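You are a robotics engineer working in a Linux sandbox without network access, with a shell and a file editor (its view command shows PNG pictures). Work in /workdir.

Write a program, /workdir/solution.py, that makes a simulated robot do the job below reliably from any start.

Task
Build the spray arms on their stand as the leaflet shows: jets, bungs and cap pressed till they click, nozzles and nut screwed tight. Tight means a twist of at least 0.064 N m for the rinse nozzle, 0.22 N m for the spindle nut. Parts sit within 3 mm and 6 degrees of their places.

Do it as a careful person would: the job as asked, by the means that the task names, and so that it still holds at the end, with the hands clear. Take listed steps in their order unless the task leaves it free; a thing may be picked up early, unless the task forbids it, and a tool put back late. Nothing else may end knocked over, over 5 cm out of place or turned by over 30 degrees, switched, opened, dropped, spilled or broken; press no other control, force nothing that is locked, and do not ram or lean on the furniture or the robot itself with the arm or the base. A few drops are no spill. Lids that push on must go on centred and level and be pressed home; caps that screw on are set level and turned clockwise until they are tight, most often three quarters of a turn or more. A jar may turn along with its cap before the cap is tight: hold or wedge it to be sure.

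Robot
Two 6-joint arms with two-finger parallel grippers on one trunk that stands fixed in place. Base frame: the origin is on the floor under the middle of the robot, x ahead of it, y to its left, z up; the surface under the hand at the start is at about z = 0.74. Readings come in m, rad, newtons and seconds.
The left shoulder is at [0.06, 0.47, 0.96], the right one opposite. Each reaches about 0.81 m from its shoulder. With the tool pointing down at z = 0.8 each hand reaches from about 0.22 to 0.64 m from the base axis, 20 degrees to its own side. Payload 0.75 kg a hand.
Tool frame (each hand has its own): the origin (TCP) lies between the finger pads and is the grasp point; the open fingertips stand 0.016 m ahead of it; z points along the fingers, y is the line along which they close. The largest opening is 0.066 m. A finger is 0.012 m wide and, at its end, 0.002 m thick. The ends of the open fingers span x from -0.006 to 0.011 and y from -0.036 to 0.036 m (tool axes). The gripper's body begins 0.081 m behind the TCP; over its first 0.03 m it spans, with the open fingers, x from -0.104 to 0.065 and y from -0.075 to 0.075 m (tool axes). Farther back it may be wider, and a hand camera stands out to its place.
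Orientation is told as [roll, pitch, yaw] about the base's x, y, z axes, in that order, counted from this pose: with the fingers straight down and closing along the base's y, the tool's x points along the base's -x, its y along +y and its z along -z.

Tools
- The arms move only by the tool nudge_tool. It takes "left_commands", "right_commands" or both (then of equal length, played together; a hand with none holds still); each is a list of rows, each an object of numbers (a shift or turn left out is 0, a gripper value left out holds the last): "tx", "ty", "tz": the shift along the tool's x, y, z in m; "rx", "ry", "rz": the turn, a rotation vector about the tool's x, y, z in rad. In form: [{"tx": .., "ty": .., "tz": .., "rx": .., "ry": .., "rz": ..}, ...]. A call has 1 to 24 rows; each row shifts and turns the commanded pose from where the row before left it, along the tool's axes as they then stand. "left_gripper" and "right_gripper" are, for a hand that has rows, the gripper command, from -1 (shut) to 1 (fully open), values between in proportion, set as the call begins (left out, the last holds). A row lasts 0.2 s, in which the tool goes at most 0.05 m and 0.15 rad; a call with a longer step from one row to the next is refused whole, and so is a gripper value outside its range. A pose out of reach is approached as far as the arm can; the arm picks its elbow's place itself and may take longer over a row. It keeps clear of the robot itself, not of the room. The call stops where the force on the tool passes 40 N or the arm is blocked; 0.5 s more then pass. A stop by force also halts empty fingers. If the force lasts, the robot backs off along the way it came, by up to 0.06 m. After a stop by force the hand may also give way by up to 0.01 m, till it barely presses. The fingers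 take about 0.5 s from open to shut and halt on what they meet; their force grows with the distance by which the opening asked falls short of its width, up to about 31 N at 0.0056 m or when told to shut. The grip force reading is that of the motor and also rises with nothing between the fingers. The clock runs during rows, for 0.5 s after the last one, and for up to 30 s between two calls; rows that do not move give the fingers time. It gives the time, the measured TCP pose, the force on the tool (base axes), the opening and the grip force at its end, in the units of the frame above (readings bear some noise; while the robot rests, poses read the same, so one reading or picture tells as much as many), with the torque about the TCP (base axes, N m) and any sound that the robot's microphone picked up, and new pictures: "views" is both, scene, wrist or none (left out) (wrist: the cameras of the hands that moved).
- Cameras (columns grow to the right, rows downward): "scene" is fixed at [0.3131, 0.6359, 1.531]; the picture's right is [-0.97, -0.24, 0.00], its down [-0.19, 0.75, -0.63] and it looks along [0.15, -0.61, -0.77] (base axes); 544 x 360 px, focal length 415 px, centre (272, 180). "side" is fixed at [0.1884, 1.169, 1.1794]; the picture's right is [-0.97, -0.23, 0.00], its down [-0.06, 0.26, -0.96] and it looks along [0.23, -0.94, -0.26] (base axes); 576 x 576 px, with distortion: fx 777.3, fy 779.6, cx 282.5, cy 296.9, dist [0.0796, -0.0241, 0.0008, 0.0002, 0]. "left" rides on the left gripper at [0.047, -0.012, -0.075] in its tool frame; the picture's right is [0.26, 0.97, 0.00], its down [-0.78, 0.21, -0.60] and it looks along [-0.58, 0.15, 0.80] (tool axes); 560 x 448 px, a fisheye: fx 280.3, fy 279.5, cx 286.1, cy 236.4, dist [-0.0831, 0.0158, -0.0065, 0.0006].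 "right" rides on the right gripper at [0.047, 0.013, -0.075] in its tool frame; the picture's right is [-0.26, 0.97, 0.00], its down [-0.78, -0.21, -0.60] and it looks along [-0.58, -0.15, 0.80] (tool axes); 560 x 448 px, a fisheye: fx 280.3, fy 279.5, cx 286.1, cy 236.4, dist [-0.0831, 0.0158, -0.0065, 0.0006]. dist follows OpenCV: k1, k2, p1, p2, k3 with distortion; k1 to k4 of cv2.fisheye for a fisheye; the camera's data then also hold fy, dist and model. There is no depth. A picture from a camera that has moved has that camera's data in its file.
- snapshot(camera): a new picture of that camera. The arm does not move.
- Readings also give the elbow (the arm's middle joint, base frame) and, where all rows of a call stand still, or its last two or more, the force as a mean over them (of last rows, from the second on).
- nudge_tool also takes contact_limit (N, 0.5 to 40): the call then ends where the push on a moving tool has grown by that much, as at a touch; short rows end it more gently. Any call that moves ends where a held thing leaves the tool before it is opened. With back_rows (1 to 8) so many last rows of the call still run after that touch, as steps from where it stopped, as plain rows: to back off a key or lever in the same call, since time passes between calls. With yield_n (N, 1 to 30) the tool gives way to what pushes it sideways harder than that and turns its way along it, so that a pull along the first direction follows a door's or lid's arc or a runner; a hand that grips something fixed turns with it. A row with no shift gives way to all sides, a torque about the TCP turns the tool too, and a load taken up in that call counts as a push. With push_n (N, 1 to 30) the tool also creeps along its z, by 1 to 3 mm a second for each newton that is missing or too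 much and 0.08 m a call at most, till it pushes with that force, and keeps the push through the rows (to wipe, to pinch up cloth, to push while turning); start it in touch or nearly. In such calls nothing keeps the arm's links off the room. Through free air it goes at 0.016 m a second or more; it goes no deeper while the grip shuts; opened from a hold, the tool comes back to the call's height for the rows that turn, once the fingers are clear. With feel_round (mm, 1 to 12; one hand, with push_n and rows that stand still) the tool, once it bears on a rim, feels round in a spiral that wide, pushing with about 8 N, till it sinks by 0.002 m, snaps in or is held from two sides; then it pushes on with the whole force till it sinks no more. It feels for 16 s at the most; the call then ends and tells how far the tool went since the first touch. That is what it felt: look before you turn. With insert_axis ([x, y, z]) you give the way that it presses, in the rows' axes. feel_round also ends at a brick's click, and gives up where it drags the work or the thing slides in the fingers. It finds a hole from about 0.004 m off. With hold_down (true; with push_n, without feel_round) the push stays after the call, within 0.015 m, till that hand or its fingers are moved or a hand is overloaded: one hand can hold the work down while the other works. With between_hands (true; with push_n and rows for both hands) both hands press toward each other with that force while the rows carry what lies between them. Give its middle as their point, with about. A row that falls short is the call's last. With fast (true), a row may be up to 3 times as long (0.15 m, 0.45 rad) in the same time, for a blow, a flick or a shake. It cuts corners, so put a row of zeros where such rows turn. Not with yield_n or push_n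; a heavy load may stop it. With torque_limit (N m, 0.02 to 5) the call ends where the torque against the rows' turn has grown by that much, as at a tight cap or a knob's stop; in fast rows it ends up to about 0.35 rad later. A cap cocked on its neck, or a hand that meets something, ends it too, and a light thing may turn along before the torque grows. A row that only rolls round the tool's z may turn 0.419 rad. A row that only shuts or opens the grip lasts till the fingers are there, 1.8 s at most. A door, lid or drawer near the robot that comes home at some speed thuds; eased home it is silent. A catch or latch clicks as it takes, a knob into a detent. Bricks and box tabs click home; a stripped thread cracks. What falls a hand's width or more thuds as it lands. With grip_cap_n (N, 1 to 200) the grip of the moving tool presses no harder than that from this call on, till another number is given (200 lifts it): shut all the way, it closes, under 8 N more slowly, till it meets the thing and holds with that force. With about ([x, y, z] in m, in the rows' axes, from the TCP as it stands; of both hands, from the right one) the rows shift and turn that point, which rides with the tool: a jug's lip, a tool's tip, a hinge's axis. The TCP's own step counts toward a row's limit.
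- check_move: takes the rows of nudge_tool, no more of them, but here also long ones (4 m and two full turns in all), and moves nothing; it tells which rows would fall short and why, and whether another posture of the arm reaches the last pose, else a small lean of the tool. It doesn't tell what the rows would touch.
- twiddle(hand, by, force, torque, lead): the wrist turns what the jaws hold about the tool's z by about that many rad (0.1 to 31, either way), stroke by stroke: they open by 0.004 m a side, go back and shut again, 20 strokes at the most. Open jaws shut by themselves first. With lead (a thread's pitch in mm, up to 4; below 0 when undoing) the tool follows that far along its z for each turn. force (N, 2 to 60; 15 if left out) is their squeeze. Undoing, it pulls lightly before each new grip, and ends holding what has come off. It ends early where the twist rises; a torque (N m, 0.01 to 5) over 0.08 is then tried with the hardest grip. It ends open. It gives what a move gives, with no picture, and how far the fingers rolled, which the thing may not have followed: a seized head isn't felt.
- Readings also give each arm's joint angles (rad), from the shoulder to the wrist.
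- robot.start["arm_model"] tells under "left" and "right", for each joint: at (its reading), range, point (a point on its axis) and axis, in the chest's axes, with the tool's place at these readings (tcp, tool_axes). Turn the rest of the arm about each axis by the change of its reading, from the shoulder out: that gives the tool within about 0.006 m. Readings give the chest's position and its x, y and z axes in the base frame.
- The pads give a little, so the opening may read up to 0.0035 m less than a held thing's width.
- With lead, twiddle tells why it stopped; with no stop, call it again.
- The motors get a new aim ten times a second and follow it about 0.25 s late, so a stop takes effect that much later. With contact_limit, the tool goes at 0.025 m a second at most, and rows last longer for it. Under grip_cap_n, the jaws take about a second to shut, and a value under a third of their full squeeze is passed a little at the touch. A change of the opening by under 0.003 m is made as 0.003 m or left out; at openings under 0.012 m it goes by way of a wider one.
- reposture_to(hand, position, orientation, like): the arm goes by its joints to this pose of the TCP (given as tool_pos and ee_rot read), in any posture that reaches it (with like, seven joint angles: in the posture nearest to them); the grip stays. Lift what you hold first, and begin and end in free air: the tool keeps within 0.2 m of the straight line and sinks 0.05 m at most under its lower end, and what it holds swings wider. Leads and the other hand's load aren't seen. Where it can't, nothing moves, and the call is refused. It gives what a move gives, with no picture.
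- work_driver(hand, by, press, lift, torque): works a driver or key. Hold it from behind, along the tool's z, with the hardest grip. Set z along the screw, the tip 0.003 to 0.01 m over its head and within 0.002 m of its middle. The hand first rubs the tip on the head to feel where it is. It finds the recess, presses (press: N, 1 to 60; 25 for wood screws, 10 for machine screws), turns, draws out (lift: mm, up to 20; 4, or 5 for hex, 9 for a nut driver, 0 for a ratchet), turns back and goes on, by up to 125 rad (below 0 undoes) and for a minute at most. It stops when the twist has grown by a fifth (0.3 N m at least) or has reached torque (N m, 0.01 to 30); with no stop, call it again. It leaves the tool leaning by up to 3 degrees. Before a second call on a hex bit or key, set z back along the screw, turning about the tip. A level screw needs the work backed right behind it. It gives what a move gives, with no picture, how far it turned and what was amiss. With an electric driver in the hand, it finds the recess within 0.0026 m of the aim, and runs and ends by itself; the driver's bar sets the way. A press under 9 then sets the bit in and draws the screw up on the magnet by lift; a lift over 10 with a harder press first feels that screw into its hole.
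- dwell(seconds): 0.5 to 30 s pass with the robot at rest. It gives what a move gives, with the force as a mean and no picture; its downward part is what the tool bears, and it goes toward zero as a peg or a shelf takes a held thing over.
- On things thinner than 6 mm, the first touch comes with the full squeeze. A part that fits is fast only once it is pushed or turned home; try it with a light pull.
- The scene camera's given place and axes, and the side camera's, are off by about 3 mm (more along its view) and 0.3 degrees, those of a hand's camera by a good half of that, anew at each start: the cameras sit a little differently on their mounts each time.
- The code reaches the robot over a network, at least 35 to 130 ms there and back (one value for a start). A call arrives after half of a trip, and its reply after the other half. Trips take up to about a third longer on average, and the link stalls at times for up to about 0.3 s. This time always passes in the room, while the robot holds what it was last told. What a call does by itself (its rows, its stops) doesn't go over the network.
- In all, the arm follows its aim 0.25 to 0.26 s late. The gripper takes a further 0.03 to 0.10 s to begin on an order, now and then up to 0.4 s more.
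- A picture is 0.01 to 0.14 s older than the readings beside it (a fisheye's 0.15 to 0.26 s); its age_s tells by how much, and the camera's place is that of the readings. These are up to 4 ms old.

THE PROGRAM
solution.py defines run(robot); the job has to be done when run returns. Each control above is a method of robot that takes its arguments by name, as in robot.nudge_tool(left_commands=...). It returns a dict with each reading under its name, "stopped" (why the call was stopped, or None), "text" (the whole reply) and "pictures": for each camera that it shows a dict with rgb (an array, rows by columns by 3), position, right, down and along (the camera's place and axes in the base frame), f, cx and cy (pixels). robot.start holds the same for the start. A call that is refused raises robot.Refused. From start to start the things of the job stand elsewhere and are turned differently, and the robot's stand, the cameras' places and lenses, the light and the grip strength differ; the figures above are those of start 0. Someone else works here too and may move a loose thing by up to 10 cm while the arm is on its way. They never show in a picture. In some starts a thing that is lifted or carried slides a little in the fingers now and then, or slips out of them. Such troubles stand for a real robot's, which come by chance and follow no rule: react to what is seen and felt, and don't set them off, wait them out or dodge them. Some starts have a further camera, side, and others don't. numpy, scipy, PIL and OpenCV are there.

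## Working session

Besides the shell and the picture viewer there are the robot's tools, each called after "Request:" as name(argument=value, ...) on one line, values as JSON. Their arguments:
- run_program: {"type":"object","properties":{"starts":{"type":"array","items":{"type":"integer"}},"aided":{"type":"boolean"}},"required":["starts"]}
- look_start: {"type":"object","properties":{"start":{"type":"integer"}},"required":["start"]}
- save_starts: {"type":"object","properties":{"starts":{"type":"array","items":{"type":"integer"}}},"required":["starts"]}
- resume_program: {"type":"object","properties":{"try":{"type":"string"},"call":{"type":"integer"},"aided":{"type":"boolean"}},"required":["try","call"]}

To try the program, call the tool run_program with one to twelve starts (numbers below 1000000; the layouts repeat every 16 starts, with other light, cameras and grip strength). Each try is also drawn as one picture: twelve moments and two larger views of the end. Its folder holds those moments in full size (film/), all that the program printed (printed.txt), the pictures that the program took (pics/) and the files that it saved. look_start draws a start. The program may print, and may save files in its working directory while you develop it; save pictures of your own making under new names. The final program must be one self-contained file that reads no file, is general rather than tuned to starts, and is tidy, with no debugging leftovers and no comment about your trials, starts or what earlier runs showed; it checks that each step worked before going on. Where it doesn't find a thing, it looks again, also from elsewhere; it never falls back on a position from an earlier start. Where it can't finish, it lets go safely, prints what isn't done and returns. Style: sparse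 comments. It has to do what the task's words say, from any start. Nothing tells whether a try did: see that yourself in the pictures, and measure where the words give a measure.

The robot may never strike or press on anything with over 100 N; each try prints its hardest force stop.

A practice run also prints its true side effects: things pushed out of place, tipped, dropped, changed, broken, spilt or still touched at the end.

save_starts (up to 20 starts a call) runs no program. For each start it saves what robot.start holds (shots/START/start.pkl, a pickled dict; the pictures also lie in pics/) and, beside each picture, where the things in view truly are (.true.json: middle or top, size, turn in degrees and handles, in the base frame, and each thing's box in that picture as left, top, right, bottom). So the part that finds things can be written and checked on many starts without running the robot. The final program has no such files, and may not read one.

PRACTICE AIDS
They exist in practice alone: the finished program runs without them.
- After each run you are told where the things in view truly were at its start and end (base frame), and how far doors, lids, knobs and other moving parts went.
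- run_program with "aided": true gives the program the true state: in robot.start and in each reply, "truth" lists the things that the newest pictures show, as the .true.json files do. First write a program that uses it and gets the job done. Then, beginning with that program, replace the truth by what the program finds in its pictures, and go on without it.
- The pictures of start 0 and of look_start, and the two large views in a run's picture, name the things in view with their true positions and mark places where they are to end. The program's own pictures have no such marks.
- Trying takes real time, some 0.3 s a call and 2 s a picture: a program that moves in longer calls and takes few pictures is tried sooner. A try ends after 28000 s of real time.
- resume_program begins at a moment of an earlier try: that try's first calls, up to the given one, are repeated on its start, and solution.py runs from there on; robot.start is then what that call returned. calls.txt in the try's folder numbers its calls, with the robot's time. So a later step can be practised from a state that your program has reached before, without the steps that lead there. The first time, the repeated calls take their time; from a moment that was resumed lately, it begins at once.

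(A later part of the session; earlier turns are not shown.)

View /workdir/v/a.png

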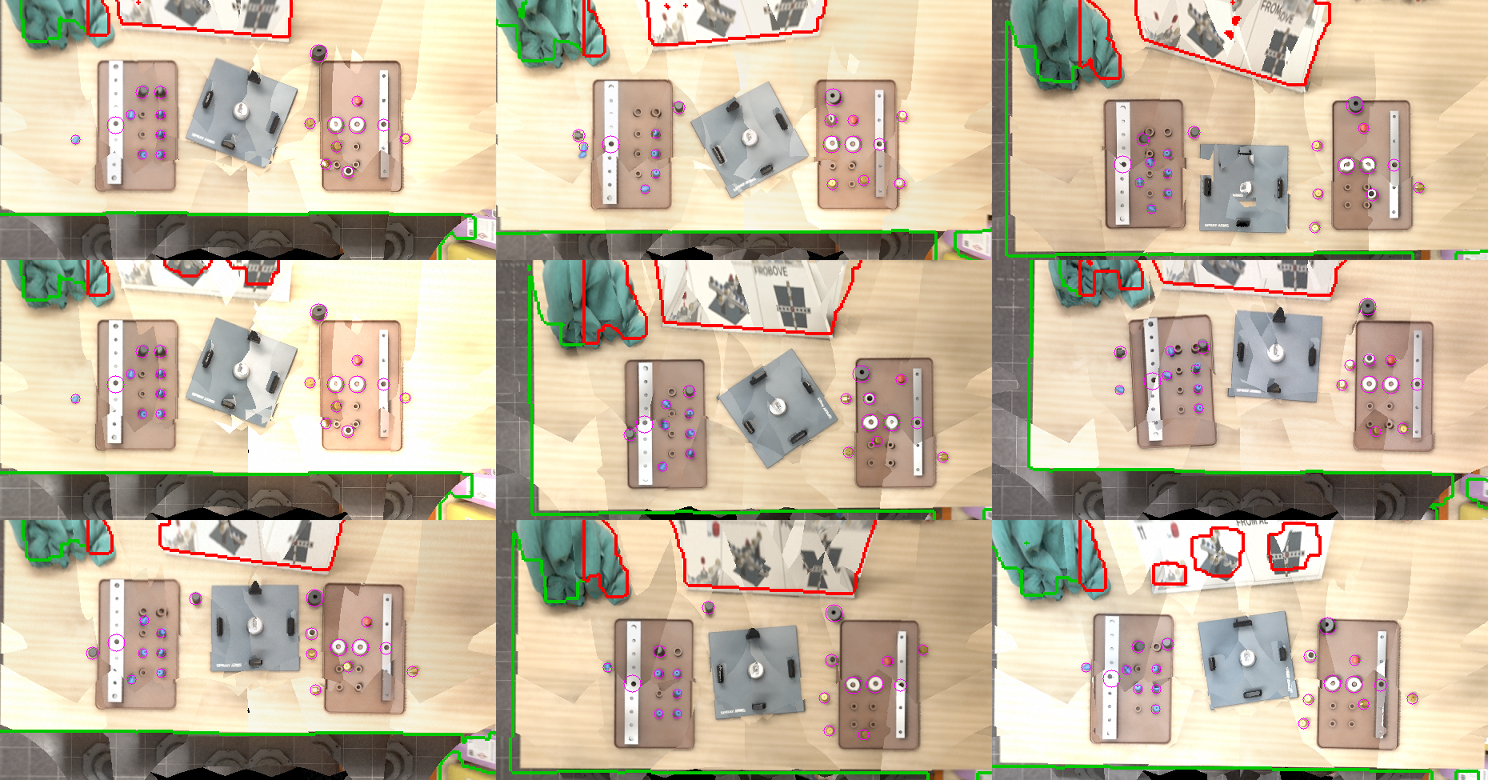

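```bash
cd /workdir && ls && wc -l src/*.py exp/*.py && cat src/a_base.py src/b_shape.py
```

```text
build.py
c1.py
c2.py
c3.py
c4.py
cal1.py
cal2.py
cal3.py
cal4.py
cal5.py
cal6.py
cal7.py
cal8.py
calib0.pkl
calib13.pkl
calib9.pkl
dev.py
exp
feas.py
fing.pkl
fing.py
fing2.py
fing3.py
geo.py
kin.py
mont.py
old
pics
plot.py
poses.pkl
runs
shots
solution.py
src
start0
t1.py
t10.py
t11.py
t12.py
t2.py
t3.py
t4.py
t5.py
t6.py
t7.py
t8.py
t9.py
tr.py
und.py
v
vis0.py
zoom.py
  112 src/a_base.py
   85 src/b_shape.py
  205 src/c_eye.py
   48 src/d_chain.py
  164 src/e_arm.py
  173 src/f_models.py
   77 src/g_cal.py
  181 src/h_look.py
  172 src/i_world.py
   38 exp/common.py
   32 exp/e1.py
   13 exp/e10.py
   12 exp/e11.py
   25 exp/e12.py
   18 exp/e13.py
   19 exp/e2.py
   41 exp/e3.py
   27 exp/e4.py
   25 exp/e5.py
   34 exp/e6.py
   21 exp/e7.py
   15 exp/e8.py
   11 exp/e9.py
   28 exp/s1.py
  165 exp/tools.py
 1741 total
"""Builds the spray arm set on its stand, in the order of the leaflet."""
import cv2
import numpy as np
from scipy import ndimage
from scipy.spatial.transform import Rotation

MM = 1e-3
DEG = np.pi / 180
TABLE = 0.74
EX, EY, EZ = np.eye(3)
DOWN = np.diag([-1.0, 1.0, -1.0])
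norm = np.linalg.norm
cv2.setNumThreads(1)


class Trouble(Exception):
    """A step did not work out."""


def unit(v):
    return v / (norm(v, axis=-1, keepdims=True) + 1e-12)


def turn(v):
    return cv2.Rodrigues(np.asarray(v, float))[0]


def turn_of(R):
    return Rotation.from_matrix(R).as_rotvec()


def spin(axis, angle):
    """Turns about a coordinate axis, for one angle or an array of them."""
    i, j = (axis + 1) % 3, (axis + 2) % 3
    R = np.zeros(np.shape(angle) + (3, 3))
    R[..., axis, axis] = 1
    R[..., i, i] = R[..., j, j] = np.cos(angle)
    R[..., j, i] = np.sin(angle)
    R[..., i, j] = -R[..., j, i]
    return R


def nearest_turn(M):
    U, _, V = np.linalg.svd(M)
    return U @ V


def turn_between(a, b):
    c = np.cross(a, b)
    if norm(c) < 1e-9:
        return np.eye(3) if a @ b > 0 else turn(np.pi * unit(np.cross(a, [0.6, 0.8, 0.01])))
    return turn(unit(c) * np.arctan2(norm(c), a @ b))


def frame(p=(0, 0, 0), R=np.eye(3)):
    T = np.zeros(np.broadcast_shapes(np.shape(p)[:-1], R.shape[:-2]) + (4, 4))
    T[..., :3, :3], T[..., :3, 3], T[..., 3, 3] = R, p, 1
    return T


def flat(x, y, z, yaw):
    return frame((x, y, z), spin(2, yaw))


def inv(T):
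    return frame(-T[:3, :3].T @ T[:3, 3], T[:3, :3].T)


def apply(T, P):
    return np.asarray(P) @ T[:3, :3].T + T[:3, 3]


def moved(T, d):
    """T shifted by d[:3] and turned by d[3:] about its own origin, in the outer axes."""
    M = T.copy()
    M[:3, 3] += d[:3]
    M[:3, :3] = turn(d[3:]) @ T[:3, :3]
    return M


def raised(T, height):
    return frame(T[..., :3, 3] + EZ * height, T[..., :3, :3])


def gap(A, B):
    return np.r_[A[:3, 3] - B[:3, 3], turn_of(A[:3, :3] @ B[:3, :3].T)]


def heading(v):
    return np.arctan2(v[..., 1], v[..., 0])


def along(a):
    return np.stack([np.cos(a), np.sin(a), np.zeros(np.shape(a))], -1)


def wrap(a, period=2 * np.pi):
    return (a + period / 2) % period - period / 2


def grid(*axes):
    return [a.ravel() for a in np.meshgrid(*axes, indexing="ij")]


def attitude(yaw, tilt):
    """The tool pointing down and by tilt toward the heading yaw. The fingers close level, across that heading."""
    return spin(2, yaw) @ spin(1, -tilt) @ DOWN


def tool_at(point, R, offset):
    """The tool poses of attitude R that have their point offset at the given point."""
    return frame(point - (R @ np.asarray(offset)[..., None])[..., 0], R)
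class Shape:
    """A thing's edges (to fit to pictures), its solids (which hide edges) and its columns (to keep clear of)."""

    def __init__(self):
        self.points, self.tangents, self.weights = np.zeros((0, 3)), np.zeros((0, 3)), np.zeros(0)
        self.limbs, self.boxes, self.drums, self.columns = [], [], [], []

    def add(self, points, tangents, weight):
        self.points = np.vstack([self.points, points])
        self.tangents = np.vstack([self.tangents, tangents])
        self.weights = np.r_[self.weights, np.broadcast_to(weight, len(points))]

    def line(self, a, b, step=4 * MM, weight=1.0):
        a, b = np.array(a, float), np.array(b, float)
        n = max(1, int(round(norm(b - a) / step)))
        self.add(a + np.outer((np.arange(n) + 0.5) / n, b - a), np.tile(unit(b - a), (n, 1)), weight)

    def path(self, corners, **how):
        for a, b in zip(corners, corners[1:]):
            self.line(a, b, **how)

    def circle(self, r, z, at=(0, 0), n=24, weight=1.0, arc=(0, 2 * np.pi)):
        a = arc[0] + (np.arange(n) + 0.5) * (arc[1] - arc[0]) / n
        c, s = np.cos(a), np.sin(a)
        self.add(np.c_[at[0] + r * c, at[1] + r * s, np.full(n, z)], np.c_[-s, c, 0 * a], weight)

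    def drum(self, r0, z0, r1, z1, at=(0, 0), n=6, weight=1.0):
        self.drums.append((at[0], at[1], min(r0, r1), z0, z1))
        if n:
            self.limbs.append((at[0], at[1], r0, z0, r1, z1, n, weight))

    def box(self, lo, hi):
        self.boxes.append((np.minimum(lo, hi), np.maximum(lo, hi)))

    def column(self, at, half, radius, top):
        self.columns.append((at[0], at[1], 0, abs(half[0]), abs(half[1]), radius, top))

    def with_parts(self, parts):
        """A copy that also holds upright round shapes, given with their places."""
        s = Shape()
        s.boxes = self.boxes
        for shape, (x, y, z) in [(self, (0, 0, 0))] + list(parts):
            s.add(shape.points + (x, y, z), shape.tangents, shape.weights)
            s.drums += [(a + x, b + y, r, z0 + z, z1 + z) for a, b, r, z0, z1 in shape.drums]
            s.limbs += [(a + x, b + y, r0, z0 + z, r1, z1 + z, n, w) for a, b, r0, z0, r1, z1, n, w in shape.limbs]
        return s

    def edges(self, eye):
        """Edge points, their directions and weights, as seen from the point eye."""
        P, D, W = [self.points], [self.tangents], [self.weights]
        for x, y, r0, z0, r1, z1, n, weight in self.limbs:
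            d = np.hypot(eye[0] - x, eye[1] - y)
            c = (r0 + (r1 - r0) * (eye[2] - z0) / (z1 - z0)) / max(d, 1e-6)
            if abs(c) > 0.9:
                continue
            for side in (-1, 1):
                u = along(np.arctan2(eye[1] - y, eye[0] - x) + side * np.arccos(c))
                a, b = u * r0 + (x, y, z0), u * r1 + (x, y, z1)
                P.append(a + np.outer((np.arange(n) + 0.5) / n, b - a))
                D.append(np.tile(unit(b - a), (n, 1)))
                W.append(np.full(n, weight))
        return np.vstack(P), np.vstack(D), np.concatenate(W)

    def hides(self, eye, P, grow=-0.15 * MM):
        """Which of the points lie behind one of the solids."""
        d = P - eye
        d = np.where(np.abs(d) < 1e-9, 1e-9, d)
        hidden = np.zeros(len(P), bool)
        for lo, hi in self.boxes:
            a, b = (lo - grow - eye) / d, (hi + grow - eye) / d
            t0, t1 = np.minimum(a, b).max(1), np.maximum(a, b).min(1)
            hidden |= (t0 < t1) & (t0 < 1) & (t1 > 0)
        A = d[:, 0] ** 2 + d[:, 1] ** 2
        for x, y, r, z0, z1 in self.drums:
            ox, oy = eye[0] - x, eye[1] - y
            B = ox * d[:, 0] + oy * d[:, 1]
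            disc = B * B - A * (ox * ox + oy * oy - (r + grow) ** 2)
            root = np.sqrt(np.maximum(disc, 0))
            a, b = (z0 - grow - eye[2]) / d[:, 2], (z1 + grow - eye[2]) / d[:, 2]
            t0 = np.maximum((-B - root) / A, np.minimum(a, b))
            t1 = np.minimum((-B + root) / A, np.maximum(a, b))
            hidden |= (disc > 0) & (t0 < t1) & (t0 < 1) & (t1 > 0)
        return hidden
```

```bash
cd /workdir && cat src/c_eye.py src/d_chain.py
```

```text
FINGER = [np.array(piece) * MM for piece in (
    [(8.4, 0, 15.7), (-1.6, 0, 15.7), (8.4, 2.2, 15.7), (-1.6, 2.2, 15.7), (-26.5, 7, -54), (-26.5, 24, -54),
     (18.5, 5.4, -36), (17.5, 22.5, -31), (19, 6, -62), (19, 24, -62)],
    [(x, y, z) for y in (5.5, 24.5) for x, z in ((18, -35), (23, -39.5), (25.5, -45), (25, -52), (20, -58), (20, -85),
                                                   (-25, -85), (-25, -60))])]


class Eye:
    """A picture and its camera, whose pose is T. room tells each pixel's distance from what the camera can't see."""

    def __init__(self, picture, T):
        self.rgb, self.T = picture["rgb"], T
        self.k = picture["dist"] if picture.get("model") == "fisheye" else None
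        self.f = np.array([picture["f"], picture.get("fy", picture["f"])])
        self.c = np.array([picture["cx"], picture["cy"]])
        self.size = np.array(self.rgb.shape[1::-1])
        tone = cv2.GaussianBlur(255 * ((self.rgb.astype(np.float32) + 6) / 261) ** 0.7, (0, 0), 0.6)
        self.tone = np.round(tone).astype(np.uint8)
        self.distances = None
        self.mask([])

    def mask(self, solids):
        """Shuts out the picture's rim and convex solids, given by their corners in the camera's frame."""
        seen = np.full(self.rgb.shape[:2], self.k is None, np.uint8)
        cv2.circle(seen, np.round(self.c).astype(int).tolist(), int(0.985 * self.f[0]), 1, -1)
        seen[:2], seen[-2:], seen[:, :2], seen[:, -2:] = 0, 0, 0, 0
        t = np.linspace(0, 1, 12, endpoint=False)[None, :, None]
        for C in solids:
            C = C / np.maximum(C[:, 2:], 2 * MM) * (1, 1, 0) + EZ
            hull = unit(C[cv2.convexHull(C[:, :2].astype(np.float32), returnPoints=False)[:, 0]])
            outline = (hull[:, None] * (1 - t) + np.roll(hull, -1, 0)[:, None] * t).reshape(-1, 3)
            cv2.fillPoly(seen, [np.round(self.pixels(outline)).astype(np.int32)], 0)
        self.room = np.minimum(cv2.distanceTransform(seen, cv2.DIST_L2, 3), 255).astype(np.uint8)

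    def pixels(self, C):
        if self.k is None:
            return C[..., :2] / np.maximum(C[..., 2:], MM) * self.f + self.c
        r = np.hypot(C[..., 0], C[..., 1]) + 1e-12
        t = np.arctan2(r, C[..., 2])
        return C[..., :2] * (t * self.stretch(np.minimum(t, 1.5)) / r)[..., None] * self.f + self.c

    def stretch(self, t):
        t2, k = t * t, self.k
        return 1 + t2 * (k[0] + t2 * (k[1] + t2 * (k[2] + t2 * k[3])))

    def project(self, P):
        return self.pixels(apply(inv(self.T), np.atleast_2d(P)))

    def rays(self, uv):
        d = (np.atleast_2d(uv) - self.c) / self.f
        r = np.hypot(d[:, 0], d[:, 1]) + 1e-12
        t = np.arctan(r)
        for _ in range(0 if self.k is None else 8):
            t = r / self.stretch(np.minimum(t, 1.5))
        return np.c_[d * (np.sin(t) / r)[:, None], np.cos(t)]

    def on_level(self, uv, z):
        d = self.rays(uv) @ self.T[:3, :3].T
        return self.T[:3, 3] + d * ((z - self.T[2, 3]) / np.minimum(d[:, 2], -1e-3))[:, None]

    @staticmethod
    def sample(image, uv):
        uv = np.asarray(uv, np.float32)
        found = cv2.remap(image, uv.reshape(len(uv), -1, 2), None, cv2.INTER_LINEAR)
        return found.reshape(uv.shape[:-1] + image.shape[2:]).astype(np.float32)

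    def clear(self, uv, margin=3.0):
        return self.sample(self.room, uv) > margin if len(uv) else np.zeros(0, bool)

    def edge_distances(self):
        """For eight edge directions, each pixel's distance in tenths from the nearest such edge."""
        if self.distances is None:
            smooth = cv2.GaussianBlur(self.tone.astype(np.float32), (0, 0), 0.8)
            gx, gy = cv2.Sobel(smooth, cv2.CV_32F, 1, 0), cv2.Sobel(smooth, cv2.CV_32F, 0, 1)
            best = (gx * gx + gy * gy).argmax(2)[..., None]
            gx, gy = (np.take_along_axis(g, best, 2)[..., 0] for g in (gx, gy))
            edge = cv2.Canny(gx.astype(np.int16), gy.astype(np.int16), 22, 48, L2gradient=True) > 0
            edge &= self.room > 2
            angle = np.arctan2(gy, gx)
            self.distances = np.zeros((8,) + edge.shape, np.uint8)
            for k in range(8):
                free = np.ones(edge.shape, np.uint8)
                free[edge] = np.abs(wrap(angle[edge] - k * np.pi / 8, np.pi)) > 0.3
                self.distances[k] = np.minimum(10 * cv2.distanceTransform(free, cv2.DIST_L2, 3), 255)
        return self.distances

    def crossings(self, uv, normal, reach):
        """Offsets along the normals at which the colour changes most, and how strongly."""
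        s = np.arange(-reach - 1, reach + 1.01, 0.5)
        line = uv[:, None] + normal[:, None] * s[None, :, None]
        side = (normal[:, ::-1] * (-1, 1))[:, None]
        profile = sum(self.sample(self.tone, line + k * side) for k in (-1, 0, 1)) / 3
        g = norm(profile[:, 2:] - profile[:, :-2], axis=2)
        a, b, c = g[:, :-2], g[:, 1:-1], g[:, 2:]
        peak = np.where((b >= a) & (b > c) & (self.sample(self.room, line[:, 2:-2]) > 1.5), b, 0)
        top = np.argsort(-peak, 1)[:, :3]
        offset = s[2:-2] + 0.25 * (a - c) / np.minimum(a - 2 * b + c, -1e-6)
        return np.take_along_axis(offset, top, 1), np.take_along_axis(peak, top, 1)


class Sight:
    """The visible edges of a shape in a picture; pose(x) is the shape's pose in the camera's frame."""

    def __init__(self, eye, shape, pose, covers=lambda x: ()):
        self.eye, self.shape, self.pose, self.covers = eye, shape, pose, covers

    def select(self, x):
        T = self.pose(x)
        origin = inv(T)[:3, 3]
        P, D, W = self.shape.edges(origin)
        C = apply(T, P)
        uv = self.eye.pixels(C)
        keep = self.eye.clear(uv) & (C[:, 2] > 5 * MM)
        keep[keep] = ~self.shape.hides(origin, P[keep])
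        for shape, U in self.covers(x):
            U = inv(U)
            keep[keep] = ~shape.hides(U[:3, 3], apply(U, C[keep]), 0.6 * MM)
        t = self.eye.pixels(apply(T, P + 1e-4 * D)) - uv
        keep &= norm(t, axis=1) * norm(C, axis=1) > 0.15 * 1e-4 * self.eye.f[0]
        self.P, self.weight, self.normal = P[keep], W[keep], unit(t[keep])[:, ::-1] * (1, -1)
        return len(self.P)

    def pixels(self, x):
        return self.eye.pixels(apply(self.pose(x), self.P))

    def slopes(self, x, steps):
        uv = self.pixels(x)
        return uv, np.stack([(self.pixels(x + d) - uv) / norm(d) for d in np.diag(steps)], 2)


class Fit:
    """Lays the edges of shapes on pictures. The unknowns x start at zero and have the given spread."""

    def __init__(self, sights, spread):
        self.sights = sights
        self.prior = np.diag(np.square(spread)) if np.ndim(spread) == 1 else spread
        self.steps = np.full(len(self.prior), 1e-5)
        self.x = np.zeros(len(self.prior))
        self.cov, self.share, self.count, self.rms = self.prior, 0.0, 0, np.inf

    def search(self, rounds=2, tries=2500):
        """Rough search over the whole spread."""
        rng = np.random.default_rng(0)
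        information = np.linalg.inv(self.prior)
        root = np.linalg.cholesky(self.prior)
        for k in range(rounds):
            terms = []
            for s in self.sights:
                if s.select(self.x):
                    pick = rng.permutation(len(s.P))[:160]
                    uv, J = s.slopes(self.x, self.steps)
                    bins = np.round(np.arctan2(s.normal[:, 1], s.normal[:, 0]) * 8 / np.pi).astype(int) % 8
                    terms.append((s.eye, uv[pick], J[pick].astype(np.float32), bins[pick],
                                  s.weight[pick] * len(s.P) / len(pick)))
            if not terms:
                return self
            total = sum(t[4].sum() for t in terms)
            X = self.x + rng.standard_normal((tries, len(self.x))) @ root.T * (1.0 if k == 0 else 0.35)
            X[0] = self.x
            for cap in (9, 6, 4, 3, 2.5):
                cost = 0.0015 * np.einsum("ij,jk,ik->i", X, information, X)
                for eye, uv, J, bins, weight in terms:
                    at = uv[:, :, None] + 0.5 + J @ (X - self.x).T.astype(np.float32)
                    u = np.clip(at[:, 0], 0, eye.size[0] - 1).astype(int)
                    v = np.clip(at[:, 1], 0, eye.size[1] - 1).astype(int)
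                    d = np.minimum(eye.edge_distances()[bins[:, None], v, u] / (10 * cap), 1)
                    cost = cost + weight @ np.where(eye.room[v, u] > 2, d, 0.75) / total
                best = X[np.argsort(cost)[:25]]
                local = np.cov(best.T) + 0.002 * self.prior
                noise = rng.standard_normal((tries // 3, len(self.x))) @ np.linalg.cholesky(np.atleast_2d(local)).T
                X = np.vstack([best, best[rng.integers(0, 25, len(noise))] + 0.4 * noise])
            self.x = best[0]
        return self

    def refine(self, reaches=(5, 3, 2)):
        information = np.linalg.inv(self.prior)
        for reach in reaches:
            seen = [s for s in self.sights if s.select(self.x)]
            if not seen:
                self.share, self.count = 0.0, 0
                return self
            found = []
            for s in seen:
                uv, J = s.slopes(self.x, self.steps)
                found.append((np.einsum("ij,ijk->ik", s.normal, J), s.weight, *s.eye.crossings(uv, s.normal, reach)))
            J, weight, offset, strength = (np.concatenate(part) for part in zip(*found))
            rows, step = np.arange(len(J)), np.zeros(len(self.x))
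            for scale in np.geomspace(0.7 * reach, max(0.22 * reach, 0.5), 5):
                miss = offset - (J @ step)[:, None]
                pick = (np.minimum(strength, 60) / (1 + (miss / scale) ** 2)).argmax(1)
                r, g = miss[rows, pick], strength[rows, pick]
                w = weight * np.clip((g - 3) / 12, 0, 1) / (1 + (r / scale) ** 2) ** 2 / max(scale, 0.8) ** 2
                H = J.T @ (J * w[:, None]) + information
                step = step + np.linalg.solve(H, J.T @ (w * r) - information @ (self.x + step))
            self.x = self.x + step
            hit = (np.abs(r) < 1.0) & (g > 5)
            self.cov, self.count = np.linalg.inv(H), int(hit.sum())
            self.share = float(weight @ hit / weight.sum())
            self.rms = float(np.sqrt(np.mean(r[hit] ** 2))) if hit.any() else np.inf
            self.hits = np.split(hit, np.cumsum([len(s.P) for s in seen])[:-1])
            for s, h in zip(seen, self.hits):
                s.hit = h
        return self


class Chain:
    """An arm's geometry. Joints: heading, upper arm from upright, elbow, forearm roll, wrist pitch, wrist roll."""

    LOW = np.array([-2.9, -1.5, 0.25, -2.9, 0.2, -2.95])
    HIGH = np.array([2.9, 1.38, 2.8, 2.9, 2.14, 2.95])

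    def __init__(self, model, chest):
        point = np.array(model["point"])
        self.shoulder = point[1] + chest
        self.upper, self.fore = norm(point[3] - point[1]), norm(point[5] - point[3])
        self.hand = norm(model["tcp"] - point[5])
        self.used = [i for i, (low, high) in enumerate(model["range"]) if high > low]
        q = self.joints(frame(model["tcp"] + chest, nearest_turn(np.array(model["tool_axes"]).T)))
        self.signs = np.sign((self.links(q)[1] * np.array(model["axis"])[self.used]).sum(1))
        self.zero = q - self.signs * np.array(model["at"])[self.used]

    def from_readings(self, angles):
        return self.zero + self.signs * np.array(angles)[self.used]

    def links(self, q):
        R, p, axes, points = np.eye(3), self.shoulder, [], []
        for angle, axis, length in zip(q, (EZ, EY, EY, EZ, EY, EZ), (0, self.upper, self.fore, 0, 0, self.hand)):
            axes.append(R @ axis)
            points.append(p)
            R = R @ turn(axis * angle)
            p = p + R[:, 2] * length
        return frame(p, R), np.array(axes), np.array(points)

    def pose(self, q):
        return self.links(q)[0]

    def jacobian(self, q, at=None):
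        T, axes, points = self.links(q)
        return np.vstack([np.cross(axes, (T[:3, 3] if at is None else at) - points).T, axes.T])

    def joints(self, T):
        """The joint positions for one pose or an array of them, with the wrist bent the usual way."""
        d = T[..., :3, 3] - self.hand * T[..., :3, 2] - self.shoulder
        cosine = ((d * d).sum(-1) - self.upper ** 2 - self.fore ** 2) / (2 * self.upper * self.fore)
        bend = np.arccos(np.clip(cosine, -1, 1))
        lift = np.arctan2(norm(d[..., :2], axis=-1), d[..., 2])
        lift = lift - np.arctan2(self.fore * np.sin(bend), self.upper + self.fore * np.cos(bend))
        M = spin(1, -lift - bend) @ spin(2, -heading(d)) @ T[..., :3, :3]
        return np.stack([heading(d), lift, bend, heading(M[..., 2]), np.arccos(np.clip(M[..., 2, 2], -1, 1)),
                         np.arctan2(M[..., 2, 1], -M[..., 2, 0])], -1)

    def slack(self, q):
        return np.minimum(q - self.LOW, self.HIGH - q).min(-1)
```

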